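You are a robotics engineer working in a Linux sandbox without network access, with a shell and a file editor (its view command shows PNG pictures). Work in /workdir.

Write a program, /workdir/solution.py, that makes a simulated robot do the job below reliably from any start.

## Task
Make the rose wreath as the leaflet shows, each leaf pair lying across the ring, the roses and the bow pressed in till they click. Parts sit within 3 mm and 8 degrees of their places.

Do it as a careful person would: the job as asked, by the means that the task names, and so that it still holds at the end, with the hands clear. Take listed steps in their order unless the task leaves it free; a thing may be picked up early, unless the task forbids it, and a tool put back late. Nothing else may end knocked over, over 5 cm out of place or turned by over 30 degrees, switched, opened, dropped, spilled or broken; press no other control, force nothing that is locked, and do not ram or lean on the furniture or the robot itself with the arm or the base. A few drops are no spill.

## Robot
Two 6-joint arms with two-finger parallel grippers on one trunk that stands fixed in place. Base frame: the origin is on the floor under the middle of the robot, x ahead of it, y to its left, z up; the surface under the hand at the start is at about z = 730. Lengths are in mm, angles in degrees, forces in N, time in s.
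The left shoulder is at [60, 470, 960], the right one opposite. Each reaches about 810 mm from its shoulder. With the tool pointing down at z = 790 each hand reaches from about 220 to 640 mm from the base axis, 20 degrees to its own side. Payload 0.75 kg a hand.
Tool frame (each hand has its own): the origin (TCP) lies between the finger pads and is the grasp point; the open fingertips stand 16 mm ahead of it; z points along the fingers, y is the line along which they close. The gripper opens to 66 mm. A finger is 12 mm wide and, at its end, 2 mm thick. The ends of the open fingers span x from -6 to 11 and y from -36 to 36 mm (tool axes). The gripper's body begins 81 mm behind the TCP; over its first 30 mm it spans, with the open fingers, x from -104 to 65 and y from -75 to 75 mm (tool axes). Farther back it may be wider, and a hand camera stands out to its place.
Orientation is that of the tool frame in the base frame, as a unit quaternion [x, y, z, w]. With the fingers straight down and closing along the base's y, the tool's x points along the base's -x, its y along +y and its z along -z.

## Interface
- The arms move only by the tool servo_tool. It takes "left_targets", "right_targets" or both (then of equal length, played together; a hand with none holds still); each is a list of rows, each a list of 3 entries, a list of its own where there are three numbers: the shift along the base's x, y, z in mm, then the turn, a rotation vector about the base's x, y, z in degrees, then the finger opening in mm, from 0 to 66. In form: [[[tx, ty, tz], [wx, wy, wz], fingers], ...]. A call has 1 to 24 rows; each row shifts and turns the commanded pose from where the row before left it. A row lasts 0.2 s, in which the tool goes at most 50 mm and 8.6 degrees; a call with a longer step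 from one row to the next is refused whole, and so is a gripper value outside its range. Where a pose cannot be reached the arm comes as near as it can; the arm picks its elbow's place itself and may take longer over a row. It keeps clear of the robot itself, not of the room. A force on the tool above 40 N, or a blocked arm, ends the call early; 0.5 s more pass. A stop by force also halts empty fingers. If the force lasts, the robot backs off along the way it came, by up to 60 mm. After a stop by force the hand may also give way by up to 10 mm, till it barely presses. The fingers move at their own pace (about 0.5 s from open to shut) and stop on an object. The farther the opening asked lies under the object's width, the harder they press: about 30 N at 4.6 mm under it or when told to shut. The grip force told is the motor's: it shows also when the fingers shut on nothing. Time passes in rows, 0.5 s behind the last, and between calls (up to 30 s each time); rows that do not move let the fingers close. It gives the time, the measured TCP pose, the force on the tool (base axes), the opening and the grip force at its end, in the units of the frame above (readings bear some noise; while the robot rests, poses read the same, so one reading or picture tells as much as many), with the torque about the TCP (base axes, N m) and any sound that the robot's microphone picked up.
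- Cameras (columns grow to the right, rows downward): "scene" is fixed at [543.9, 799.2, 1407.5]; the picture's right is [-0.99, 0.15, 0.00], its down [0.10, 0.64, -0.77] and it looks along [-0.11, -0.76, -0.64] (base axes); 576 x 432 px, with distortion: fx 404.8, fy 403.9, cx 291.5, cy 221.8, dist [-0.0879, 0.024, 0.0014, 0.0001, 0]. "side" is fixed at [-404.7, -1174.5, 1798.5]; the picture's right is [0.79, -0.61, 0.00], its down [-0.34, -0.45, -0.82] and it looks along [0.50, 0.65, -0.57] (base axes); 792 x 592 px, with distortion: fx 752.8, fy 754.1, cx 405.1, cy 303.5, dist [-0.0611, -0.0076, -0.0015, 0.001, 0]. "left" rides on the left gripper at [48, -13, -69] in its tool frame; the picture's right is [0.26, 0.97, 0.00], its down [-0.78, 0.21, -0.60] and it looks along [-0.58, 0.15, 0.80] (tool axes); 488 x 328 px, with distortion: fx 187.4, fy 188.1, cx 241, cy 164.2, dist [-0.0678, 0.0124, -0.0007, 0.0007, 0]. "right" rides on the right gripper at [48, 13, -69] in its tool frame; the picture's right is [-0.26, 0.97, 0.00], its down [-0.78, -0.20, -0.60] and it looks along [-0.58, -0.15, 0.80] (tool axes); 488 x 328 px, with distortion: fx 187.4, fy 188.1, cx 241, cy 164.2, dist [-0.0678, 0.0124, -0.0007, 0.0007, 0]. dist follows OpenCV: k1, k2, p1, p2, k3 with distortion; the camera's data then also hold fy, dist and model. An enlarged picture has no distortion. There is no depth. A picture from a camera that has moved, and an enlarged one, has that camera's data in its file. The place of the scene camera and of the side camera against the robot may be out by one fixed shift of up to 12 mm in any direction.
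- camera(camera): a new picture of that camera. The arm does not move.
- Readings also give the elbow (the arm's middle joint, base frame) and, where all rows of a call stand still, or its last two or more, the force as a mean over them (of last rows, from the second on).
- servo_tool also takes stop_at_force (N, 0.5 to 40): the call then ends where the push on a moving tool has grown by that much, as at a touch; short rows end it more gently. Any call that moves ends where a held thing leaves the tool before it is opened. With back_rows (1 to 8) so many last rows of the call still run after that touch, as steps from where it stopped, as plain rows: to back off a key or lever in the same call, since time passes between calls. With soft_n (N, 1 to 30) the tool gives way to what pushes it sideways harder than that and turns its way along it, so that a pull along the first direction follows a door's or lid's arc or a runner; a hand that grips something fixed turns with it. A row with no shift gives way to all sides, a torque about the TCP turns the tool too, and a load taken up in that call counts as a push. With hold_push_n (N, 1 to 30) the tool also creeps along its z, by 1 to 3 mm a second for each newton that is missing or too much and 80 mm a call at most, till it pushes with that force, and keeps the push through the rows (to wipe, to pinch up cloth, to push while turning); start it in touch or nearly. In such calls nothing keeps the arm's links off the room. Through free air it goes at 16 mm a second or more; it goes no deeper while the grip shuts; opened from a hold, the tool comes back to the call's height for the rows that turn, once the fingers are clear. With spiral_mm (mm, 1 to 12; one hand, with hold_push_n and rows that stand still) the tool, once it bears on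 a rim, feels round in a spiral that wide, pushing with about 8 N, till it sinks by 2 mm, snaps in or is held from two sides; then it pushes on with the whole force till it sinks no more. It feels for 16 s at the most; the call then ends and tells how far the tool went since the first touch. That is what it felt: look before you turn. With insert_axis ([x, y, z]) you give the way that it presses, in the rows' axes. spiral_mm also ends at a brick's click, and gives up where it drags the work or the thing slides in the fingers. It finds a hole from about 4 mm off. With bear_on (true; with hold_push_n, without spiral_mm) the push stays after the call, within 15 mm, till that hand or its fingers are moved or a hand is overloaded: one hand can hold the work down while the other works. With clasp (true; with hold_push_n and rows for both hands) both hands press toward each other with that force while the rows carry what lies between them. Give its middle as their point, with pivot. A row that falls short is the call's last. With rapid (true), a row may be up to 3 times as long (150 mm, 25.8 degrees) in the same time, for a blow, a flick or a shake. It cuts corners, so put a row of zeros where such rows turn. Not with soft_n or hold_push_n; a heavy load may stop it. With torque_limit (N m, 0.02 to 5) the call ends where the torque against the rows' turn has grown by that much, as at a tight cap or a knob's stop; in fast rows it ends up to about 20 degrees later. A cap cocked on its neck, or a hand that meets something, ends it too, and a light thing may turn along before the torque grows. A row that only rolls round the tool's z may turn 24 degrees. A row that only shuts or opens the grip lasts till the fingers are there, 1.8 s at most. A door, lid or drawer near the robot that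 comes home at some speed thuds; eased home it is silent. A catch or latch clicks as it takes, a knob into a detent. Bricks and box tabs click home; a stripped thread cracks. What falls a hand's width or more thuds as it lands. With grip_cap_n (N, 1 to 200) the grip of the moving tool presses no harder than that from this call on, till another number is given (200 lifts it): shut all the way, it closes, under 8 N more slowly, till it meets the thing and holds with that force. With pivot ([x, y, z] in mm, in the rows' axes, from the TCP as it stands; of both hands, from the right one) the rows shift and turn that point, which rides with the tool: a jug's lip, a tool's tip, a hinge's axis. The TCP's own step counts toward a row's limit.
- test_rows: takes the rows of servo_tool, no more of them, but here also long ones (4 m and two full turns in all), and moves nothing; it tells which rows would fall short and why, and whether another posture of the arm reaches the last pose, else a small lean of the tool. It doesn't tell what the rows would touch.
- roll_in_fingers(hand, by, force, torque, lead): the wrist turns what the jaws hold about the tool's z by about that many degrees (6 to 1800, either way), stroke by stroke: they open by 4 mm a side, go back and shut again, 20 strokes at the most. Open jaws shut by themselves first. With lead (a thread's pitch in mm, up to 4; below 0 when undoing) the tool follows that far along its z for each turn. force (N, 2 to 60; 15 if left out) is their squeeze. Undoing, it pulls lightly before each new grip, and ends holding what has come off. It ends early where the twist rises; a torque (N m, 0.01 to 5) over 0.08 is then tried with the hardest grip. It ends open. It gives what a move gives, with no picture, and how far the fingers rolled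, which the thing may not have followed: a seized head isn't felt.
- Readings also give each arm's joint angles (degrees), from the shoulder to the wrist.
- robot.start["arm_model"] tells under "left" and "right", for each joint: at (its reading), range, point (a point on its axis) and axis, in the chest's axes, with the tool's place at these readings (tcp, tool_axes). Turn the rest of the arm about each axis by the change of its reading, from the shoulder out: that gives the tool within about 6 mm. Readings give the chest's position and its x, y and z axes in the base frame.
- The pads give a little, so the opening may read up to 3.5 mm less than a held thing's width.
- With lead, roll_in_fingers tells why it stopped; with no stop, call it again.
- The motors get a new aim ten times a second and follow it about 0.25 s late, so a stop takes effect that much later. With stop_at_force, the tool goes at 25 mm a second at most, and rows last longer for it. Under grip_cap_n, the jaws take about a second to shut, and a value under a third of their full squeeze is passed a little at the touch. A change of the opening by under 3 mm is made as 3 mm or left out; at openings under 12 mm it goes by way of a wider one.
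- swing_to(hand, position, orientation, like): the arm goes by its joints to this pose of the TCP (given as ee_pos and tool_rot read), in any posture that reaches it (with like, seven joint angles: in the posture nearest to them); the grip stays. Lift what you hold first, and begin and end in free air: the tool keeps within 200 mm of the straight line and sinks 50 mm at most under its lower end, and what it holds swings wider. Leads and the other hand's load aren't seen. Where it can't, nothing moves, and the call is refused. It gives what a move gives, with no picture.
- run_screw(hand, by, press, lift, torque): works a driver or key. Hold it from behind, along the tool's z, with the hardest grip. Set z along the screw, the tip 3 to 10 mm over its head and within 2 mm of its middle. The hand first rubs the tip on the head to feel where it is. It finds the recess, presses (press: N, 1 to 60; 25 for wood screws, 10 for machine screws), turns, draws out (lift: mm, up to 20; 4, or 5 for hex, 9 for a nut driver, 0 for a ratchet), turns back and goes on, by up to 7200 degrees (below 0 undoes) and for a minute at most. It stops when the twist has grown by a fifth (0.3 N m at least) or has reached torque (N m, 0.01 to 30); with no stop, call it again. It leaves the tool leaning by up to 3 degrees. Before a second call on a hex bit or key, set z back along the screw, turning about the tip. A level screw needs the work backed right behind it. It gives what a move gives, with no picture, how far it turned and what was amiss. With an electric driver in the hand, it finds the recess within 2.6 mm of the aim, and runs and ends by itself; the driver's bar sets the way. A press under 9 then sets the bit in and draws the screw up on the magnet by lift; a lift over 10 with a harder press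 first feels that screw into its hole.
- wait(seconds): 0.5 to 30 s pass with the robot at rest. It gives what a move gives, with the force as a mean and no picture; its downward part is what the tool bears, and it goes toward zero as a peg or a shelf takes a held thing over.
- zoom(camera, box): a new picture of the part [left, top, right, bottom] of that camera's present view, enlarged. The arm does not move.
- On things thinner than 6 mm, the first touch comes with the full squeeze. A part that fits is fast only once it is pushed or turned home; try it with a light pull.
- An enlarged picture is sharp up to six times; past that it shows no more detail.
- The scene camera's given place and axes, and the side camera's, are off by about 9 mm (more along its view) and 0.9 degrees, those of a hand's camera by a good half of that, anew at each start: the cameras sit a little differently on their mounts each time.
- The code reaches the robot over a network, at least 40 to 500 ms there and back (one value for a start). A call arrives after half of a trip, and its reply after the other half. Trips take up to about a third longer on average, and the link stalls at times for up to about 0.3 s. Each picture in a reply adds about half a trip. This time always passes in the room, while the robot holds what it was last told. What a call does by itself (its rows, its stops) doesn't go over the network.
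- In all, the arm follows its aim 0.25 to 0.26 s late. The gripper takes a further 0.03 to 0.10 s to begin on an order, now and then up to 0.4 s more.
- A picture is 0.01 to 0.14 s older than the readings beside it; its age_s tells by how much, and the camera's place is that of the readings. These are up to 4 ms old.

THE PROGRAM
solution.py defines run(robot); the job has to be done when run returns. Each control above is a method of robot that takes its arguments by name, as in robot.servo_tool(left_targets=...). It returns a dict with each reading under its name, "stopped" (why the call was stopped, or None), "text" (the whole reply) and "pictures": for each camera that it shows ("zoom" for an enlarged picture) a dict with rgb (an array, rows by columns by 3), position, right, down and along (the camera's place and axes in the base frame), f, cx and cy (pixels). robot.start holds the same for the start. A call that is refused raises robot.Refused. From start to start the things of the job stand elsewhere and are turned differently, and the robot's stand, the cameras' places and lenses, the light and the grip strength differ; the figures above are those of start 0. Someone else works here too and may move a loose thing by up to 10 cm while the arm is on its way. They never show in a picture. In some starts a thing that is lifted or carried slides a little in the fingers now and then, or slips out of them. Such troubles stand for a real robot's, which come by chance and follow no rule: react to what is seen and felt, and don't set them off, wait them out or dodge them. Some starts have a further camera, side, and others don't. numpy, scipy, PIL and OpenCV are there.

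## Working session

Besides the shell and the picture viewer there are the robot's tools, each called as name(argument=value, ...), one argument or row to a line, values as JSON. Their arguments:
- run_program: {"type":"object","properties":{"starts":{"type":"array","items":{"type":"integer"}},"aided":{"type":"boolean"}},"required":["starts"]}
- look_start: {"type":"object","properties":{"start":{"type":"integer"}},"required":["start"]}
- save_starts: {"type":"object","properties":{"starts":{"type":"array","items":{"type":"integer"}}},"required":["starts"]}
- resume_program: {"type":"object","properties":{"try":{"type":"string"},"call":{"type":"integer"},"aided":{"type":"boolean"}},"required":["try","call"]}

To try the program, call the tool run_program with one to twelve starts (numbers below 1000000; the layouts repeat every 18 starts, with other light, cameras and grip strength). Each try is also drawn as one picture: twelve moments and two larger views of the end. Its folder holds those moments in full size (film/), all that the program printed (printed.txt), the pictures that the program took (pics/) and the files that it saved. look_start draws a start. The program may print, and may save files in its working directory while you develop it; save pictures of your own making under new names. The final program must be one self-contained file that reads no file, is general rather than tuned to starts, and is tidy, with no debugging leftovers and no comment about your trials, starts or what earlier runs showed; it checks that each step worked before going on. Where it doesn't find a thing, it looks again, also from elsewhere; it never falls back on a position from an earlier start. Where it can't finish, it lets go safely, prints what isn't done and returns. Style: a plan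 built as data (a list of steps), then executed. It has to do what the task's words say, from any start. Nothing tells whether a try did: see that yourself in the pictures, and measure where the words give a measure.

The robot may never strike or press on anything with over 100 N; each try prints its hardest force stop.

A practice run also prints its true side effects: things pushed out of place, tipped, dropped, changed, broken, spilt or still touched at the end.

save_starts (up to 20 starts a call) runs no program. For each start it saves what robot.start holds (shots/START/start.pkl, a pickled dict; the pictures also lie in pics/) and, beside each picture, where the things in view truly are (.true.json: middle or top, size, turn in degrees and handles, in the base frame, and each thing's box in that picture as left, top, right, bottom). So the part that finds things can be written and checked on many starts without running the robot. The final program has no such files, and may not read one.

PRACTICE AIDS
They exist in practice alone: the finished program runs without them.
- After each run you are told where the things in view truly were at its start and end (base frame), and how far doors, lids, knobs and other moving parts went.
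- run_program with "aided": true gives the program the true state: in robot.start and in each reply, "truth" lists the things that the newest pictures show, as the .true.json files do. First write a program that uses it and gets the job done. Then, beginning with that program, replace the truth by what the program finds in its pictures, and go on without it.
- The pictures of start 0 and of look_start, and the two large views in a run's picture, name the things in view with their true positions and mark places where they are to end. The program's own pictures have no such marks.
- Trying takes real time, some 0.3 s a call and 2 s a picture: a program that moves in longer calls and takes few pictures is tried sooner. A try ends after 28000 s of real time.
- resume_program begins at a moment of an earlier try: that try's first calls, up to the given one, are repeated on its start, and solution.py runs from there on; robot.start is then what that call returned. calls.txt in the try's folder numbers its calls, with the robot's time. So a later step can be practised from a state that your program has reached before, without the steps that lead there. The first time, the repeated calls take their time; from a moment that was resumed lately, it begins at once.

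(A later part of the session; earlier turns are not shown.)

View /workdir/tmp/m.png

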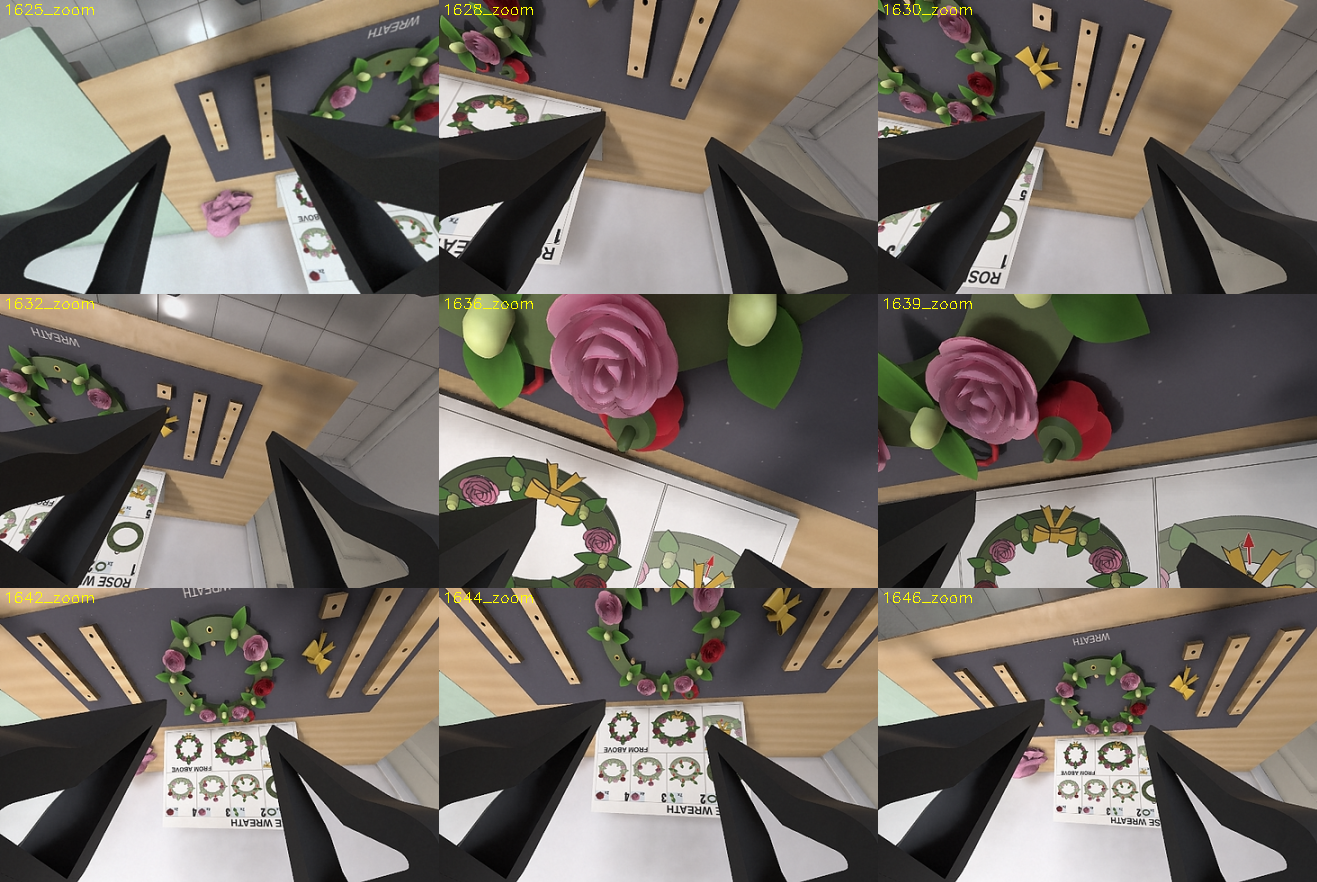

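```bash
cd /workdir; ls; ls src dev; wc -l src/*.py; cmp solution.py tmp/final_candidate1.py && echo same
```

```text
__pycache__
b.sh
dev
pics
runs
shots
solution.py
src
start0
summ.py
tmp
dev:
askew.py
bowtest.py
calfit.py
caltest.py
fingerfit.py
kin.py
knuckle.py
leaffit.py
lib.py
mc.py
mc2.py
mont.py
pecks.py
pecks2.py
push.py
quiet.py
r.sh
ringfit.py
s.sh
series.py
shapefit.py
sil.py
spy.py
stiff.py
t.py
torture.py
trace.py
turns.py
x1.py
x10.py
x11.py
x2.py
x3.py
x4.py
x5.py
x6.py
x7.py
x8.py
x9.py
xbase.py
xid.py
xlib.py
xmove.py

src:
10_geometry.py
15_kit.py
20_silhouette.py
25_parts.py
30_arm.py
40_ring.py
45_bench.py
50_setup.py
60_finding.py
70_planning.py
80_handling.py
90_job.py
   109 src/10_geometry.py
    38 src/15_kit.py
   111 src/20_silhouette.py
   148 src/25_parts.py
   285 src/30_arm.py
   123 src/40_ring.py
    85 src/45_bench.py
    99 src/50_setup.py
   173 src/60_finding.py
   318 src/70_planning.py
   235 src/80_handling.py
   400 src/90_job.py
  2124 total
same
```

```bash
cd /workdir; cat src/10_geometry.py src/15_kit.py src/25_parts.py src/30_arm.py
```

```text
"""Makes the rose wreath of the leaflet: leaf pairs, pink roses, red roses and the bow, in that order.

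The ring is the frame of the job. Both arms are first calibrated against its eyelets. Each loose part is then found
by its colour, measured by fitting its outline in two pictures, and taken; one that lies badly is put down and taken
anew. Its stem is fed into the hole while the other hand's camera watches, then it is turned true and pressed home.
The wreath is looked over after the leaves and at the end. build_plan lists the steps, and run carries them out.
"""
from collections import Counter
from dataclasses import dataclass
from functools import lru_cache

import cv2
import numpy as np
from scipy.interpolate import CubicSpline
from scipy.optimize import least_squares
from scipy.spatial import cKDTree
from scipy.spatial.transform import Rotation


# ---------------------------------------------------------------- geometry

UP = np.array([0.0, 0.0, 1.0])
POINTING_DOWN = np.diag([-1.0, 1.0, -1.0])


def turn(vector):
    """Rotation matrix of a rotation vector in degrees."""
    return Rotation.from_rotvec(vector, degrees=True).as_matrix()


def turn_of(matrix):
    return Rotation.from_matrix(matrix).as_rotvec(degrees=True)


def about_z(degrees):
    c, s = np.cos(np.radians(degrees)), np.sin(np.radians(degrees))
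    return np.array([[c, -s, 0], [s, c, 0], [0, 0, 1]])


def about_y(degrees):
    c, s = np.cos(np.radians(degrees)), np.sin(np.radians(degrees))
    return np.array([[c, 0, s], [0, 1, 0], [-s, 0, c]])


def wrap(degrees, period=360):
    return (degrees + period / 2) % period - period / 2


def heading(vector):
    return np.degrees(np.arctan2(vector[1], vector[0]))


def angle_between(a, b):
    return np.degrees(np.arctan2(np.linalg.norm(np.cross(a, b)), np.dot(a, b)))


def circle(count, start=0.0):
    angles = np.radians(start + np.arange(count) * 360 / count)
    return np.c_[np.cos(angles), np.sin(angles), np.zeros(count)]


def grid(*ticks):
    """All points with these coordinates, as a list."""
    return np.stack(np.meshgrid(*ticks, indexing="ij"), -1).reshape(-1, len(ticks)).astype(float)


def tool_axes(azimuth, tilt):
    """Tool pointing down, its camera looking along the azimuth, leaning that way by tilt."""
    return about_z(azimuth) @ about_y(-tilt) @ POINTING_DOWN


class Pose:
    """A rigid placement: position p and rotation matrix R."""

    def __init__(self, p=(0, 0, 0), R=np.eye(3)):
        self.p, self.R = np.array(p, float), np.array(R, float)

    def __matmul__(self, other):
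        return Pose(self.p + self.R @ other.p, self.R @ other.R)

    def inverse(self):
        return Pose(-self.R.T @ self.p, self.R.T)

    def place(self, points):
        return np.asarray(points) @ self.R.T + self.p

    def local(self, points):
        return (np.asarray(points) - self.p) @ self.R

    def shifted(self, shift):
        return Pose(self.p + shift, self.R)

    def nudged(self, step, pivot=(0, 0, 0)):
        """Shifted by step[:3] and turned by step[3:] about a point of its own."""
        R = turn(step[3:6]) @ self.R
        return Pose(self.p + step[:3] + (self.R - R) @ pivot, R)

    def backed(self, distance):
        return self.shifted(-distance * self.axis)

    @property
    def axis(self):
        return self.R[:, 2]

    @property
    def tilt(self):
        return angle_between(self.axis, UP)


# ---------------------------------------------------------------- the kit

FINGER, KNUCKLE, BLADE, BUD, PINK, RED, GOLD, STEM, FOAM, BRASS = range(1, 11)
TABLE_TOP, BOARD_TOP, RING_TOP = 730.0, 736.0, 752.0
HOLE_COUNT, HOLE_CIRCLE, RING_RADII, EYELET_RADIUS = 14, 100.0, (82.0, 118.0), 6.3
HOLES = HOLE_CIRCLE * circle(HOLE_COUNT)
BOARD_COLOUR = np.array([1.0, 1.0, 1.14])


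def ramp(value, low, high):
    return np.clip((value - low) / (high - low), 0, 1)


def colour_score(rgb, label):
    """How much each white-balanced pixel looks like the material, from 0 to 1."""
    r, g, b = np.moveaxis(rgb, -1, 0)
    total = r + g + b + 12
    redness, yellowness = (r - g) / total, (g - b) / total
    greenness = yellowness - redness
    if label == FINGER:
        return -1.2 * np.log(total)
    if label == FOAM:
        return ramp(greenness, 0.03, 0.15)
    if label == BRASS:
        return ramp(redness, -0.06, 0.08)
    if label == RED:
        return ramp(redness, 0.17, 0.42) * ramp(yellowness, 0.12, 0.05)
    if label == PINK:
        return ramp(redness, 0.02, 0.08) * ramp(yellowness, 0.03, -0.02) * ramp(redness, 0.42, 0.32)
    if label == GOLD:
        return ramp(yellowness - 0.35 * redness, 0.075, 0.145) * ramp(redness, -0.03, 0.01)
    if label == BLADE:
        return ramp(greenness, 0.24, 0.4) * ramp(redness, -0.06, -0.12)
    if label == STEM:
        return ramp(greenness, 0.05, 0.2) * ramp(total, 330, 220)
    return ramp(greenness, 0.05, 0.12) * ramp(redness, -0.15, -0.08) * ramp(redness, 0.04, 0.01) * ramp(total, 130, 330)


# ---------------------------------------------------------------- the parts' shapes
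# A part's origin is the tip of its stem, z runs up the stem, x along the blades or the bow's loops.

def lathe(profile, label, count=20):
    profile = np.array(profile, float)
    return circle(count) * profile[:, 0, None, None] + profile[:, 1, None, None] * UP, True, label


def stem_patch():
    return lathe([(0, 0), (1.45, 0), (2.9, 2), (2.9, 5), (2.9, 8), (2.9, 11), (2.9, 13.3)], STEM, 12)


def leaf_mesh():
    t = np.linspace(0, 1, 15)
    half_width = CubicSpline(np.array([0, 1, 2, 4, 6, 8, 10, 12]) / 12, [4, 7.4, 9.6, 11.45, 10.9, 8.6, 4.95, 0])(t)
    y = half_width[:, None] * [-1, -0.5, 0, 0.5, 1, 1, 0.5, 0, -0.5, -1]
    midrib = CubicSpline([0, 0.5, 1], [15.4, 19.75, 20.6])(t)[:, None]
    z = midrib + 0.01 * y * y + 0.08 * np.abs(y) - np.repeat([0, 0.85], 5)
    blade = np.stack([4 + 36 * t[:, None] + 0 * y, y, z], -1)
    bud = [(2.9, 13.2), (6.5, 13.2), (6.5, 16), (6.55, 19), (6.55, 22), (6.55, 25), (6.55, 27), (6.05, 29), (5.3, 30.9),
           (3, 32.8), (0, 33)]
    return Mesh(stem_patch(), lathe(bud, BUD), (blade, True, BLADE), (blade * [-1, -1, 1], True, BLADE))


def rose_mesh(label):
    def whorl(radius, height, notch, dip, foot, bulge, phase):
        off_middle = (wrap(np.arange(40) * 9.0, 72) / 36) ** 2
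        t = np.linspace(0, 1, 5)[:, None] ** 0.7
        r = foot + (radius - notch * off_middle - foot) * (t + bulge * t * (1 - t))
        z = 17.6 + (height - dip * off_middle - 17.6) * t
        return circle(40, phase) * r[..., None] + z[..., None] * UP, True, label

    return Mesh(stem_patch(), lathe([(2.9, 13), (6, 13), (9.5, 13), (11.1, 17.6)], STEM),
                lathe([(0, 17.7), (6, 17.7), (13, 17.6)], label),
                whorl(22.7, 30.2, 2.4, 3.05, 13.05, 0.11, 0), whorl(18.8, 34.5, 1.25, 2.65, 9.05, 0.36, 33),
                lathe([(16, 35), (12, 37), (8.3, 38.9), (4, 38.9), (0, 38.9)], label))


def bow_mesh():
    square = circle(24) / ((np.abs(circle(24)) ** 8).sum(1) ** 0.125)[:, None]
    knot = np.array([square * [6.9 - inset, 8.7 - inset * (1.26 if inset > 3 else 1), 0] + z * UP for z, inset in (
        (13.6, 4), (13.6, 1.5), (14.05, 0.45), (15.1, 0), (19, 0), (24, 0), (29, 0), (33.4, 0), (34.45, 0.45),
        (34.9, 1.5), (34.9, 4), (34.9, 6.9))])
    t, across = np.linspace(0, np.pi, 23)[:, None], np.linspace(-1, 1, 5)
    out = np.abs(np.sin(t))
    loop = np.stack([4 + 28.4 * out + 0 * across, across * (4.75 + 9.1 * out),
                     29.65 + 7.95 * np.cos(t) * (0.24 + out ** 1.23) + 0 * across], -1)
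    t = np.linspace(0, 1, 10)[:, None] * [0.96, 1.0, 0.92, 0.99, 1.14]
    tail = np.stack([across * (3.7 + 2.75 * t), -37 * t, 26 - 8.7 * t], -1) @ about_z(25.1).T + [1.95, -6, 0]
    ribbons = [(patch * [side, 1, 1], False, GOLD) for patch in (loop, tail) for side in (1, -1)]
    return Mesh(stem_patch(), (knot, True, GOLD), *ribbons)


RING_MESH = Mesh(lathe([(79, -16), (79, 2), (121, 2), (121, -16)], FOAM, 48))
SETTING_PITCHES = (-35, -29, -22, -14, -6, 2, 10, 17, 24, 30, 35, 40, 44, 48)
TURNING_PITCHES = (-150, -135, -120, -105, -90, -70, -50, 55, 70, 90, 105, 120, 135, 150, 180)


@dataclass(eq=False)
class Pinch:
    """A way to hold a part between the fingertips."""

    width: float        # across the gripped faces
    opening: float      # of the fingers on their way in
    least: float        # opening under which they have lost the part
    force: float
    narrowest: float = 0.0  # opening down to which they must stay clear of blades, loops and tails
    heights: tuple = ()     # up the stem, the best first
    spins: range = ()       # turns of the hand round the stem at which the grip is firm
    pitches: tuple = SETTING_PITCHES + TURNING_PITCHES
    rolls: tuple = (0,)     # sideways leans of the hand that the closing fingers put right
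    cost: float = 0.0


@dataclass(eq=False)
class Kind:
    """A kind of part: its shape and colours, how it may lie, and how it is held and set."""

    name: str
    mesh: Mesh
    colours: tuple
    symmetry: int       # degrees round the stem after which it looks the same
    middle: np.ndarray
    rests: tuple        # tilt and heading of "up" in the part's frame, for each way it can lie
    stops: tuple        # the rests in which it may be put down on the way, each with its cost
    pinches: tuple
    room: float         # that it needs round it when it is put down
    handles: tuple      # points at which it may be snatched out of a tight place
    wings: tuple        # points at which it may be pushed round in its hole
    turns: tuple        # of its x from the ring's radius, at which it is to sit
    clicks: bool
    uprights: tuple = (UP,)  # it falls right way up if "up", mirrored to positive x, is within 90 degrees of these

    @property
    def crown(self):
        """The middle of its top."""
        points = self.mesh.vertices
        return points[np.hypot(points[:, 0], points[:, 1]) < 4, 2].max() * UP

    def toppling_cost(self, up):
        """How unlikely it is to fall right way up from the attitude in which up, in its own frame, is this."""
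        off = max(angle_between(np.r_[abs(up[0]), up[1:]], upright) for upright in self.uprights)
        return np.interp(off, (55, 75, 90, 100, 180), (0, 1.5, 6, 9, 10))


def rose_kind(name, label):
    return Kind(name, rose_mesh(label), (label,), 72, 28 * UP,
                rests=((0, 0), (55, 0), (55, 36), (115, 0), (166, 0)), stops=((55, 0, 0), (55, 36, 0), (0, 0, 5)),
                pinches=(Pinch(44, 62, 22, 10, 50, (27,), range(0, 360, 36)),), room=52, handles=((0, 0, 26),),
                wings=(), turns=tuple(range(0, 360, 8)), clicks=True)


BY_THE_STEM = Pinch(5.8, 20, 1.5, 22, 3, (6, 5, 4), range(0, 360, 30),
                    pitches=(-150, -135, -120, -90, 90, 120, 135, 150, 180), rolls=(0, -15, 15), cost=2)
LEAF = Kind("leaf pair", leaf_mesh(), (BLADE, BUD), 180, 21 * UP,
            rests=((0, 0), (47, 90), (65, 90), (95, 90), (123, 90), (160, 0)), stops=((0, 0, 0), (65, 90, 1)),
            pinches=(Pinch(13, 29, 3.2, 22, 7, (24.5, 25.5, 26.5, 27.5, 28.5, 29.5), range(0, 360, 15)), BY_THE_STEM),
            room=54, handles=((0, 0, 24), (20, 0, 19.5), (-20, 0, 19.5)), wings=((27, 0, 20.5), (-27, 0, 20.5)),
            turns=(0, 180), clicks=False)
PINK_ROSE, RED_ROSE = rose_kind("pink rose", PINK), rose_kind("red rose", RED)
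BOW = Kind("bow", bow_mesh(), (GOLD,), 360, 27 * UP,
           rests=((0, 0), (23, 90), (41, -7), (41, -173), (71, -90), (180, 0)), stops=((23, 90, 0), (0, 0, 1.5)),
           pinches=(Pinch(17.4, 36, 4.4, 22, 22, (31, 32, 33, 34, 16), range(0, 360, 180), rolls=(0, -10, 10, -20, 20)),
                    BY_THE_STEM),
           room=62, handles=((0, 0, 27), (22, 0, 29.6), (-22, 0, 29.6)), wings=((24, 0, 31), (-24, 0, 31)),
           turns=(90,), clicks=True, uprights=((0, -0.18, 1), (0.52, 0.85, 0.08)))
KINDS, ROSES = (LEAF, PINK_ROSE, RED_ROSE, BOW), (PINK_ROSE, RED_ROSE)


def leaning(tilt, bearing):
    """The rotation of a part that rests so."""
    return turn(np.cross(circle(1, bearing)[0], UP) * tilt)


def refine_pose(kind, pose, views, shift, swing, spin, reaches=(24, 16, 10, 6, 4, 3)):
    """Fits a part's pose to pictures. shift (mm), swing and spin (degrees) tell how far off the guess may be.

    Gives the pose and the share of the outline found.
    """
    def moved(x):
        return pose.nudged(np.r_[x[:3], pose.R @ x[3:]], kind.middle)

    def place(x, view):
        return view.camera.local(moved(x).place(kind.mesh.vertices))

    spread = np.r_[np.broadcast_to(shift, 3), swing, swing, spin]
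    x, found = fit_outline(views, kind.mesh, kind.colours + (STEM,), place, spread, reaches)
    return moved(x), found
# ---------------------------------------------------------------- the arms and their cameras

UPPER_ARM, FOREARM, HAND = 305.94, 300.0, 199.8
JOINT_RANGE = np.array([[-150, 150], [-60, 79], [14, 150], [-165, 165], [6, 121], [-168, 168]])
JOINT_PLAY, PLAY_BY_REACH = np.array([0.55, 0.45, 0.7, 0.2, 0.15, 0.45]), np.array([0, 0.002, 0, 0, 0, 0])
JOINT_SLACK = np.array([0.05, 0.07, 0.12, 0.1, 0.1, 0.3])
JOINT_SCATTER = np.array([0.05, 0.08, 0.2, 0.08, 0.2, 0.1])
JOINT_STIFFNESS = np.array([0.75, 4.6, 3.9, 0.3, 0.65, 0.18])  # N m for each degree
MOUNTS = {"left": Pose([47.8, -12.7, -69.3], turn([-31.13, -24.0, 72.39])),
          "right": Pose([47.8, 12.7, -69.3], turn([-25.68, -33.37, 100.79]))}
PICTURE = (488, 328)
WIDE_OPEN, TRAVEL_HEIGHT = 66.0, 845.0
# Along a finger: z, then the section's extent in x and its extent outward from the gap.
FINGER_SECTIONS = np.array([[16, -2.4, 7.3, 0, 1.8], [-19, -15.7, 14, 3.7, 17.7], [-31, -20, 16, 5, 23],
                            [-40, -23, 22, 5.7, 24], [-58, -26, 27, 7.5, 26]])


class Setback(Exception):
    """A move or a check did not work out; the step may be tried afresh."""


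class Link:
    """The robot's controls, with a count of the clicks that its microphone has picked up."""

    def __init__(self, robot):
        self.robot, self.start, self.clicks = robot, robot.start, 0

    def call(self, control, **arguments):
        reply = getattr(self.robot, control)(**arguments)
        self.clicks += any(line.startswith("heard") and "snap" in line for line in reply["text"].splitlines())
        return reply


def finger_section(z):
    return [np.interp(-z, -FINGER_SECTIONS[:, 0], FINGER_SECTIONS[:, i]) for i in range(1, 5)]


def finger_mesh(opening):
    patches = []
    for side in (1, -1):
        for heights, label in ((np.linspace(16, -19, 12), FINGER), (np.linspace(-19, -58, 10), KNUCKLE)):
            x0, x1, inner, outer = finger_section(heights)
            patch = np.stack([np.c_[x, side * (opening / 2 + y), heights]
                             for x, y in ((x0, inner), (x1, inner), (x1, outer), (x0, outer))], 1)
            patches.append((np.concatenate([np.tile(patch[0].mean(0), (1, 4, 1)), patch]), True, label))
    return Mesh(*patches)


class View:
    """An undistorted picture of a hand camera, with the joint readings at which it was taken."""

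    def __init__(self, arm, picture):
        self.arm, self.joints, self.opening = arm, arm.joints, arm.opening
        self.rgb, self.f, self.centre = picture["rgb"], picture["f"], np.array([picture["cx"], picture["cy"]])
        self.scores, self.finger_mask = {}, None
        self.camera = arm.pose(self.joints) @ arm.mount

    def pixels(self, points):
        return points[..., :2] / np.maximum(points[..., 2:], 1) * self.f + self.centre

    def project(self, world):
        return self.pixels(self.camera.local(world))

    def rays(self, pixels):
        flat = (np.asarray(pixels, float) - self.centre) / self.f
        return np.concatenate([flat, np.ones(flat.shape[:-1] + (1,))], -1) @ self.camera.R.T

    def on_level(self, pixels, z):
        rays = self.rays(pixels)
        return self.camera.p + rays * (z - self.camera.p[2]) / np.minimum(rays[..., 2:], -1e-3)

    def finger_pixels(self, tool, opening):
        fingers = finger_mesh(opening)
        numbers, _ = draw(self, self.camera.local(tool.place(fingers.vertices)), fingers.faces)
        return cv2.dilate((numbers > 0).astype(np.uint8), np.ones((9, 9))) > 0

    @property
    def hidden(self):
        if self.finger_mask is None:
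            self.finger_mask = self.finger_pixels(self.camera @ self.arm.mount.inverse(), self.opening)
        return self.finger_mask

    def hide_fingers(self, tool, opening):
        """Leaves out what the other hand's fingers cover."""
        self.finger_mask = self.hidden | self.finger_pixels(tool, opening)

    @property
    def balanced(self):
        """The picture white-balanced; a channel that is clipped is not dimmed."""
        if "rgb" not in self.scores:
            smooth = cv2.GaussianBlur(self.rgb.astype(np.float32), (0, 0), 0.8)
            clipped = ramp(smooth, 238, 254)
            self.scores["rgb"] = smooth * np.maximum(self.arm.colour_gain, 1.06 * clipped)
        return self.scores["rgb"]

    def score(self, label):
        if label not in self.scores:
            self.scores[label] = colour_score(self.balanced, label).astype(np.float32)
        return self.scores[label]

    def sample(self, image, world):
        """The image's values at world points (a grid or a list), and whether each is in sight."""
        local = self.camera.local(world)
        at = np.atleast_2d(self.pixels(local)).astype(np.float32)
        at = at[None] if at.ndim == 2 else at
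        seen = cv2.remap((~self.hidden).astype(np.uint8), at, None, cv2.INTER_NEAREST).reshape(local.shape[:-1])
        values = cv2.remap(image, at, None, cv2.INTER_LINEAR).reshape(local.shape[:-1] + image.shape[2:])
        return values, (seen > 0) & (local[..., 2] > 10)


class Errors:
    """What is amiss with an arm's readings: joint offsets, the place of its base and that of its tool."""

    SPREAD = np.array([1.5, 1, 1, 3, 3, 4] + [12, 12, 6, 0.25, 0.25] + [1, 1, 1.5, 0.4, 0.4])

    def __init__(self, shoulder, shares=np.zeros(16)):
        self.shares, values = shares, shares * self.SPREAD
        lean = turn([*values[9:11], 0])
        self.joints = values[:6]
        self.base = Pose(shoulder - lean @ shoulder + values[6:9], lean)
        self.tool = Pose(values[11:14], turn([*values[14:], 0]))


class Arm:
    """One arm: its calibrated kinematics, its moves and its camera.

    Joint values are those of the motors: waist, shoulder, elbow, forearm roll, wrist bend, tool roll.
    Poses are true ones, in the frame in which the ring was found.
    """

    def __init__(self, link, side):
        self.link, self.side = link, side
        self.sign = 1 if side == "left" else -1
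        self.shoulder = np.add(link.start["chest position"], link.start["arm_model"][side]["point"][1])
        self.mount, self.colour_gain = MOUNTS[side], np.ones(3, np.float32)
        self.errors = Errors(self.shoulder)
        self.read(link.start)
        self.command, self.grip = self.joints.copy(), WIDE_OPEN
        self.way, self.sag, self.sag_doubt, self.hangs_free = np.zeros(6), np.zeros(6), np.ones(6), False

    def forward(self, q):
        upper = about_z(q[0]) @ about_y(q[1])
        lower = upper @ about_y(q[2])
        R = lower @ about_z(q[3]) @ about_y(q[4]) @ about_z(q[5])
        return Pose(self.shoulder + UPPER_ARM * upper[:, 2] + FOREARM * lower[:, 2] + HAND * R[:, 2], R)

    def backward(self, pose):
        wrist = pose.p - HAND * pose.axis - self.shoulder
        cosine = (wrist @ wrist - UPPER_ARM ** 2 - FOREARM ** 2) / (2 * UPPER_ARM * FOREARM)
        elbow = np.arccos(np.clip(cosine, -1, 1))
        shoulder = (np.arctan2(np.hypot(*wrist[:2]), wrist[2])
                    - np.arctan2(FOREARM * np.sin(elbow), UPPER_ARM + FOREARM * np.cos(elbow)))
        waist, shoulder, elbow = heading(wrist), np.degrees(shoulder), np.degrees(elbow)
        M = (about_z(waist) @ about_y(shoulder + elbow)).T @ pose.R
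        return np.array([waist, shoulder, elbow, heading(M[:2, 2]), np.degrees(np.arccos(np.clip(M[2, 2], -1, 1))),
                         heading([-M[2, 0], M[2, 1]])])

    def pose(self, joints=None, errors=None):
        errors = errors or self.errors
        return errors.base @ self.forward((self.joints if joints is None else joints) + errors.joints) @ errors.tool

    def solve(self, pose):
        return self.backward(self.errors.base.inverse() @ pose @ self.errors.tool.inverse()) - self.errors.joints

    def margin(self, pose):
        """Degrees that the nearest joint has to spare at this pose; below zero it is out of reach."""
        q = self.solve(pose)
        return min((q - JOINT_RANGE[:, 0]).min(), (JOINT_RANGE[:, 1] - q).min())

    def within_reach(self, pose):
        """The pose, or what the joints' ranges leave of it."""
        return self.pose(np.clip(self.solve(pose), *JOINT_RANGE.T))

    def read(self, reply):
        R = Rotation.from_quat(reply[self.side + "_tool_rot"]).as_matrix()
        self.joints = self.backward(Pose(reply[self.side + "_ee_pos"], R))
        self.opening = reply[self.side + "_grip_width"]
        self.force = np.array(reply[self.side + "_ft_force"])

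    def look(self, box=(0, 0) + PICTURE):
        picture = self.link.call("zoom", camera=self.side, box=list(box))["pictures"]["zoom"]
        R = Rotation.from_matrix(np.array([picture[k] for k in ("right", "down", "along")]).T).as_matrix()
        self.joints = self.backward(Pose(picture["position"], R) @ MOUNTS[self.side].inverse())
        return View(self, picture)

    def look_at(self, point, size):
        """An enlarged picture that spans size mm round the point."""
        local = (self.pose() @ self.mount).local(point)
        f, picture = self.link.start["pictures"][self.side]["f"], np.array(PICTURE)
        depth = max(local[2], 20)
        half = np.clip(size * f / depth * np.linalg.norm(local) / depth, 56, picture[1]) * picture / picture[1] / 2
        middle = np.clip(picture / 2 + local[:2] / depth * f, half, picture - half)
        return self.look([int(round(v)) for v in (*(middle - half), *(middle + half))])

    def viewpoint(self, point, distance, azimuth, tilt, gaze=15):
        """Tool pose from which the camera sees the point ahead of the fingers, gaze degrees off the tool's axis."""
        R = tool_axes(azimuth, tilt)
        sight = np.array([-np.sin(np.radians(gaze)), 0.1 * self.sign, np.cos(np.radians(gaze))])
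        return Pose(point - R @ (self.mount.p + distance * sight), R)

    def azimuth(self, point):
        return heading(point - self.shoulder)

    def run_rows(self, rows, **options):
        reply = self.link.call("servo_tool", **{self.side + "_targets": rows}, **options)
        self.read(reply)
        if reply["stopped"]:
            self.command, self.way, self.hangs_free = self.joints.copy(), np.zeros(6), False
        return reply

    def follow(self, path, **options):
        """Steps the command through a list of joint values. Gives the reason if the robot stopped early."""
        rows, before = [], self.forward(self.command)
        for q in path:
            after = self.forward(q)
            shift, spin = after.p - before.p, turn_of(after.R @ before.R.T)
            count = int(max(np.linalg.norm(shift) / 48, np.linalg.norm(spin) / 8.4)) + 1
            rows += [[list(shift / count), list(spin / count), self.grip]] * count
            before = after
        self.command = np.array(path[-1])
        for first in range(0, len(rows), 24):
            stopped = self.run_rows(rows[first:first + 24], **options)["stopped"]
            if stopped:
                return stopped
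        return None

    def lead(self):
        """How far the command has to be ahead of the joints, for their sag and their play."""
        reach = np.linalg.norm((self.forward(self.joints).p - self.shoulder)[:2])
        return self.sag + (JOINT_PLAY + PLAY_BY_REACH * reach) * self.way / 2

    def move(self, pose, pace=40.0, floor=None, touching=False):
        """Moves by the joints at pace mm a row; with floor, the TCP stays above it. Gives the reason for a stop."""
        start, here = self.joints, self.pose()
        change = self.solve(pose) - start
        if self.margin(pose) < -3 or touching and np.abs(change).max() > 90:
            return "out of reach"
        if self.hangs_free:
            gain = self.sag_doubt / (self.sag_doubt + JOINT_SCATTER ** 2)
            self.sag = self.sag + gain * (self.command - self.joints - self.lead())
            self.sag_doubt = (1 - gain) * self.sag_doubt
        self.way = np.where(np.abs(change) > JOINT_SLACK, np.sign(change), self.way)
        self.sag_doubt = self.sag_doubt + 0.07 ** 2 + (0.02 * np.abs(change).max()) ** 2
        self.hangs_free = not touching
        length = max(np.linalg.norm(pose.p - here.p), 5.5 * np.linalg.norm(turn_of(pose.R @ here.R.T)),
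                     4.5 * np.abs(change).max())
        count = int(length / pace) + 1
        shares = np.r_[np.arange(1, count) / count, 1 - 0.4 / count, 1 - 0.12 / count, 1]
        path = [start + share * change for share in shares]
        if floor is not None:
            for i, q in enumerate(path[:-1]):
                passing = self.pose(q)
                raised = passing.shifted(UP * max(min(floor, here.p[2], pose.p[2]) - passing.p[2], 0))
                if self.margin(raised) > -8:
                    path[i] = self.solve(raised)
        return self.follow([q + self.lead() for q in path])

    def bear(self, pose, point, force):
        """Pushes with a point of the tool, which is held up at this pose, by setting the soft joints beyond it."""
        q = self.solve(pose)
        levers = np.array([self.pose(q + step).place(point) - self.pose(q).place(point) for step in np.eye(6) / 100])
        goal = q + self.lead() + np.degrees(levers / 10) @ force / JOINT_STIFFNESS
        self.hangs_free = False
        return self.follow([self.command + share * (goal - self.command) for share in (0.25, 0.5, 0.75, 1, 1)])

    def relax(self):
        """Takes the command back to where the arm is, so that it neither pushes nor creeps on."""
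        self.way, self.hangs_free = np.zeros(6), False
        self.follow([self.joints + self.sag])

    def travel(self, pose, pace=40.0):
        """Goes to the pose over the top of everything on the table."""
        here = self.pose()
        if here.p[2] < TRAVEL_HEIGHT - 20 and np.linalg.norm((here.p - pose.p)[:2]) > 15:
            self.move(self.within_reach(here.shifted((TRAVEL_HEIGHT - here.p[2]) * UP)), pace=20)
        over = pose.shifted(max(TRAVEL_HEIGHT - pose.p[2], 0) * UP)
        stopped = self.move(self.within_reach(over) if self.margin(pose) > -3 else over, pace, floor=TRAVEL_HEIGHT)
        if pose.p[2] < TRAVEL_HEIGHT and not stopped:
            stopped = self.move(pose, pace=15)
        if stopped:
            raise Setback(f"the {self.side} arm did not get there: {stopped}")

    def set_grip(self, opening, rows=1, **options):
        self.grip = float(opening)
        self.run_rows([[[0, 0, 0], [0, 0, 0], self.grip]] * rows, **options)
```

```bash
cd /workdir; cat src/45_bench.py src/60_finding.py
```

```text
# ---------------------------------------------------------------- room for the hands

# In the ring's frame: x from, x to, y from, y to, top.
FIXTURES = ((-167, 157, -402, 402, BOARD_TOP), (-136, 82, -240, -210, RING_TOP), (-136, 20, -355, -325, RING_TOP),
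            (-121, 81, 260, 290, RING_TOP), (-121, 81, 340, 370, RING_TOP), (-121, -89, 184, 216, RING_TOP))
LEAFLET_FOOT, LEAFLET_HALF_WIDTH, LEAFLET_RISE = 165.0, 230.0, 1.73
PARTS_TOP = 779.0
PLATFORM_FRONT, PLATFORM_TOP = 195.0, 838.0


class Relief:
    """Heights over a level grid, to tell how far a hand stays above things."""

    def __init__(self, frame, half, step, floor):
        self.frame, self.half, self.step = frame, np.array(half), step
        self.x, self.y = np.meshgrid(*(np.arange(-h, h + step / 2, step) for h in half), indexing="ij")
        self.heights = np.full(self.x.shape, floor, np.float32)

    def cells(self, points):
        at = np.round((self.frame.local(points)[..., :2] + self.half) / self.step).astype(int)
        return tuple(np.moveaxis(np.clip(at, 0, np.array(self.heights.shape) - 1), -1, 0))

    def add(self, points):
        np.maximum.at(self.heights, self.cells(points), points[:, 2])

    def widen(self, margin):
        size = 2 * round(margin / self.step) + 1
        self.heights = cv2.dilate(self.heights, cv2.getStructuringElement(cv2.MORPH_ELLIPSE, (size, size)))
        return self

    def gaps(self, points):
        return points[..., 2] - self.heights[self.cells(points)]

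    def gap(self, points):
        return float(self.gaps(points).min())


def bench_relief(ring, things=()):
    """The table, the board with its holders, the ring, the leaflet, the robot's platform and other things."""
    relief = Relief(ring, (400, 700), 2.0, TABLE_TOP)
    x, y, heights = relief.x, relief.y, relief.heights
    for x0, x1, y0, y1, top in FIXTURES:
        heights[(x0 <= x) & (x <= x1) & (y0 <= y) & (y <= y1)] = top
    heights[np.abs(np.hypot(x, y) - HOLE_CIRCLE) <= RING_RADII[1] - HOLE_CIRCLE] = RING_TOP
    leaflet = (x > LEAFLET_FOOT) & (np.abs(y) < LEAFLET_HALF_WIDTH)
    heights[leaflet] = np.minimum(TABLE_TOP + LEAFLET_RISE * (x[leaflet] - LEAFLET_FOOT + 5), 1005)
    heights[ring.place(np.stack([x, y, 0 * x], -1))[..., 0] < PLATFORM_FRONT] = PLATFORM_TOP
    for points in things:
        relief.add(points)
    return relief.widen(4)


@lru_cache(maxsize=None)
def hand_points(opening=WIDE_OPEN, closing=0):
    """Points of the fingers' sweep between two openings, the gripper's body, the camera and the wrist."""
    points = []
    for z in (16, 13, 10, 6, 1, -5, -12, -19, -38, -58):
        x0, x1, inner, outer = finger_section(z)
        across = np.linspace(closing / 2 + inner, opening / 2 + outer, 6)
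        points.append(grid(np.linspace(x0, x1, 4), np.r_[-across, across], [z]))
    body = grid(np.linspace(-104, 65, 14), np.linspace(-75, 75, 13), [-81])
    rims = grid([-104, 65], np.linspace(-75, 75, 13), [-96, -111])
    camera = grid([30, 48, 64], np.linspace(-32, 32, 6), [-60])
    wrist = [55 * circle(12) + z * UP for z in (-150, -210)]
    return np.vstack([*points, body, rims, camera, *wrist])


def in_sight(relief, camera, point):
    """Whether nothing stands between the camera and the neighbourhood of the point."""
    length = np.linalg.norm(camera - point)
    return relief.gap(point + np.arange(70, length, 4)[:, None] * (camera - point) / length) > 4


def vantage(arm, relief, point, distance, swing, tilt):
    """A pose in reach and clear of things from which the camera sees the point, as near as may be to the one asked."""
    options = sorted(grid((0, -12, 10, -24, 20, 30, 40), (0, 40, 90, 160), (1, 0.5, 0)),
                     key=lambda option: abs(option[0]) / 10 + option[1] / 30 + 3 * (1 - option[2]))
    for more_tilt, farther, share in options:
        pose = arm.viewpoint(point, distance + farther, arm.azimuth(point) + share * swing, tilt + more_tilt)
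        if (arm.margin(pose) > 5 and pose.p[2] > PARTS_TOP + 40 and relief.gap(pose.place(hand_points())) > 20
                and in_sight(relief, (pose @ arm.mount).p, point)):
            return pose
    raise Setback(f"the {arm.side} hand has no place from which to look at {np.round(point)}")


# ---------------------------------------------------------------- finding the loose parts

SIGHT_LEVEL, MOSAIC_STEP = 757.0, 2.0
VIEW_PAIRS = (((30, 25), (-30, 5)), ((-55, 20), (45, 0)), ((75, 15), (0, -12)), ((-80, 10), (10, 35)))
USUAL_AREA = {LEAF: 1200, PINK_ROSE: 1600, RED_ROSE: 1600, BOW: 2400}


@dataclass(eq=False)
class Sighting:
    """A patch of a part's colour on the table: its points, at the height of the part's top."""

    kind: Kind
    footprint: np.ndarray

    @property
    def point(self):
        return np.r_[self.footprint.mean(0)[:2], SIGHT_LEVEL]

    def aim(self, number):
        """Where to look for the part: at the middle first, then toward one edge or another."""
        edge = self.footprint[np.argmax(self.footprint @ circle(1, 137 * number)[0])]
        return self.point + 0.5 * (number > 0) * (edge - self.point) * [1, 1, 0]

    @property
    def share(self):
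        return len(self.footprint) * MOSAIC_STEP ** 2 / USUAL_AREA[self.kind]


def colour_mosaics(views, world, off_ring):
    """For each kind, how much these points look like it, each in the view that sees it most steeply."""
    mosaics, steepest = np.zeros((len(KINDS),) + off_ring.shape, np.float32), np.full(off_ring.shape, 0.45)
    for view in views:
        values = np.array([view.sample(view.score(kind.colours[0]), world)[0] for kind in KINDS])
        buds, seen = view.sample(view.score(BUD), world)
        values[KINDS.index(LEAF)] = np.maximum(values[KINDS.index(LEAF)], off_ring * buds)
        steepness = seen * (view.camera.p[2] - SIGHT_LEVEL) / np.linalg.norm(world - view.camera.p, axis=-1)
        mosaics, steepest = np.where(steepness > steepest, values, mosaics), np.maximum(steepest, steepness)
    return mosaics


def spot_parts(views, ring, seated):
    """The patches that may be loose parts."""
    x, y = np.meshgrid(np.arange(-240, 260, MOSAIC_STEP), np.arange(-570, 570, MOSAIC_STEP), indexing="ij")
    world = ring.place(np.stack([x, y, 0 * x + SIGHT_LEVEL - ring.p[2]], -1))
    searched = ((x < LEAFLET_FOOT) | (np.abs(y) > LEAFLET_HALF_WIDTH + 15)) & (world[..., 0] > PLATFORM_FRONT + 20)
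    mosaics = colour_mosaics(views, world, np.abs(np.hypot(x, y) - HOLE_CIRCLE) > 34)
    prevailing = np.argmax([cv2.GaussianBlur(mosaic, (0, 0), 4) * (0.7 if kind is PINK_ROSE else 1)
                            for kind, mosaic in zip(KINDS, mosaics)], axis=0)
    loop = ring.place(grid(np.arange(122, 146, 3), np.arange(-12, 13, 3), [0]))
    sightings = []
    for index, kind in enumerate(KINDS):
        alike = ROSES if kind in ROSES else (kind,)
        free = np.ones(x.shape, np.uint8)
        known = [pose.place(kind.mesh.vertices) for other, pose in seated if other in alike] + [loop] * (kind in ROSES)
        for points in known:
            free[tuple(np.round((ring.local(points)[:, :2] - [x[0, 0], y[0, 0]]) / MOSAIC_STEP).astype(int).T)] = 0
        mask = cv2.erode(free, np.ones((13, 13))) * ((mosaics[index] > 0.5) & (prevailing == index) & searched)
        mask = cv2.morphologyEx(mask, cv2.MORPH_OPEN, np.ones((2, 2)))
        joined = cv2.dilate(mask, cv2.getStructuringElement(cv2.MORPH_ELLIPSE, (11, 11)))
        count, numbers = cv2.connectedComponents(joined)
        rise = PARTS_TOP - 6 * (kind is LEAF) - SIGHT_LEVEL
        sightings += [Sighting(kind, world[(numbers == number) & (mask > 0)] + rise * UP) for number in range(1, count)]
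    return [sighting for sighting in sightings if 0.12 < sighting.share < 5]


def odd_rests(kind):
    """Tilts and bearings spread over all the ways in which a part can lie on or between other things."""
    return [(tilt, bearing) for tilt in range(15, 180, 25)
            for bearing in np.arange(0, kind.symmetry, 28 / np.sin(np.radians(tilt)))]


def postures(kind, rests):
    """Each of the rests with its rotations."""
    for tilt, bearing in rests:
        for yaw in range(0, kind.symmetry if tilt % 180 == 0 else 360, 20):
            yield (tilt, bearing), about_z(yaw) @ leaning(tilt, bearing)


def silhouettes(view, kind, pose):
    """For each of the part's colours, the pixels that it covers."""
    numbers, _ = draw(view, view.camera.local(pose.place(kind.mesh.vertices)), kind.mesh.faces)
    return np.array([np.r_[False, kind.mesh.labels == label][numbers] for label in kind.colours], np.float32)


def covered(view, mesh, pose):
    numbers, _ = draw(view, view.camera.local(pose.place(mesh.vertices)), mesh.faces)
    return cv2.dilate((numbers > 0).astype(np.uint8), np.ones((9, 9))) > 0


def evidence(view, kind, ring, seated):
    """For each of the kind's colours and each pixel: from 1 (that colour) to -1 (another one).

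    It is 0 behind the fingers, and where the ring or a seated part accounts for the colour.
    """
    known = np.any([view.hidden] + [covered(view, other.mesh, pose) for other, pose in seated], axis=0)
    signs = [np.minimum(2 * view.score(label) - 1, ~(known | (label == BUD) & covered(view, RING_MESH, ring)))
             for label in kind.colours]
    return np.array(signs, np.float32) * ~view.hidden


def has_own_colour(kind, pose, views):
    """Whether the part's colour prevails over those of the other kinds inside its outline."""
    amounts = np.zeros(len(KINDS))
    for view in views:
        inside = silhouettes(view, kind, pose).any(0) & ~view.hidden
        amounts += [np.max([view.score(label) for label in other.colours], axis=0)[inside].sum() for other in KINDS]
    return KINDS[np.argmax(amounts)] is kind


def rough_poses(kind, rests, point, views, signs):
    """The poses near the point in which the part best covers its colours: the few best, then one for each rest."""
    def coarse(image, border):
        return np.pad(cv2.resize(image, None, fx=0.25, fy=0.25, interpolation=cv2.INTER_AREA), border)

    search, rim = 34, 3
    middles = point * [1, 1, 0] + grid(np.arange(-42, 43, 2), np.arange(-42, 43, 2), np.arange(738, 790, 3))
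    shifts = [np.round((view.project(middles) - view.project(point)) / 4).astype(int).clip(-search, search)
              for view in views]
    images = [[coarse(image, search + rim) for image in sign] for sign in signs]
    guesses = []
    for rest, R in postures(kind, rests):
        total = 0
        for view, layers, (across, down) in zip(views, images, (shift.T + search for shift in shifts)):
            for image, shape in zip(layers, silhouettes(view, kind, Pose(point - R @ kind.middle, R))):
                shape = coarse(shape, rim)
                template = 1.5 * shape - 0.5 * cv2.dilate(shape, np.ones((5, 5)))
                total = total + cv2.matchTemplate(image, template, cv2.TM_CCORR)[down, across]
        guesses.append((total.max(), rest, Pose(middles[np.argmax(total)] - R @ kind.middle, R)))
    guesses.sort(key=lambda guess: -guess[0])
    return [pose for rank, (_, rest, pose) in enumerate(guesses)
            if rank < 6 or all(rest != other for _, other, _ in guesses[:rank])]


def recognise(kind, point, views, ring, seated):
    """The pose of the loose part that the views show near the point, and the share of its outline found."""
    signs = [evidence(view, kind, ring, seated) for view in views]
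    fits = []
    for rests in (kind.rests, odd_rests(kind)):
        for guess in rough_poses(kind, rests, point, views, signs)[:20]:
            pose, found = refine_pose(kind, guess, views, 5, 6, 12, (14, 10, 6, 4, 3))
            if all(np.linalg.norm(pose.place(kind.middle) - at.place(other.middle)) > 10 for other, at in seated):
                cover = sum((silhouettes(view, kind, pose) * sign).sum() for view, sign in zip(views, signs))
                fits.append((pose, found, cover))
        if any(found > 0.7 for _, found, _ in fits):
            break
    fullest = max([1] + [cover for _, _, cover in fits])
    return max(fits, key=lambda fit: fit[1] + 0.5 * ramp(fit[2], 0, fullest), default=(None, 0.0))[:2]


def survey_views(arm, ring, aside):
    """Pictures of the arm's side of the table; aside moves the viewpoints for a second look."""
    views, relief = [], bench_relief(ring)
    for ahead in (110, -20, -150):
        point = ring.place([ahead, (320 + aside) * arm.sign, 0])
        point[0] = max(point[0] + aside / 4, PLATFORM_FRONT + 65)
        try:
            arm.travel(vantage(arm, relief, point, 320, -arm.azimuth(point), 0))
            views.append(arm.look())
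        except Setback as trouble:
            print(f"  a view is left out: {trouble}")
    return views


def two_views(arm, relief, point, number):
    """Pictures of the point from two sides; each number gives other ones."""
    views = []
    arm.grip = WIDE_OPEN
    for swing, tilt in VIEW_PAIRS[number % len(VIEW_PAIRS)]:
        arm.travel(vantage(arm, relief, point, 165, swing, tilt))
        views.append(arm.look_at(point, 130))
    return views
```

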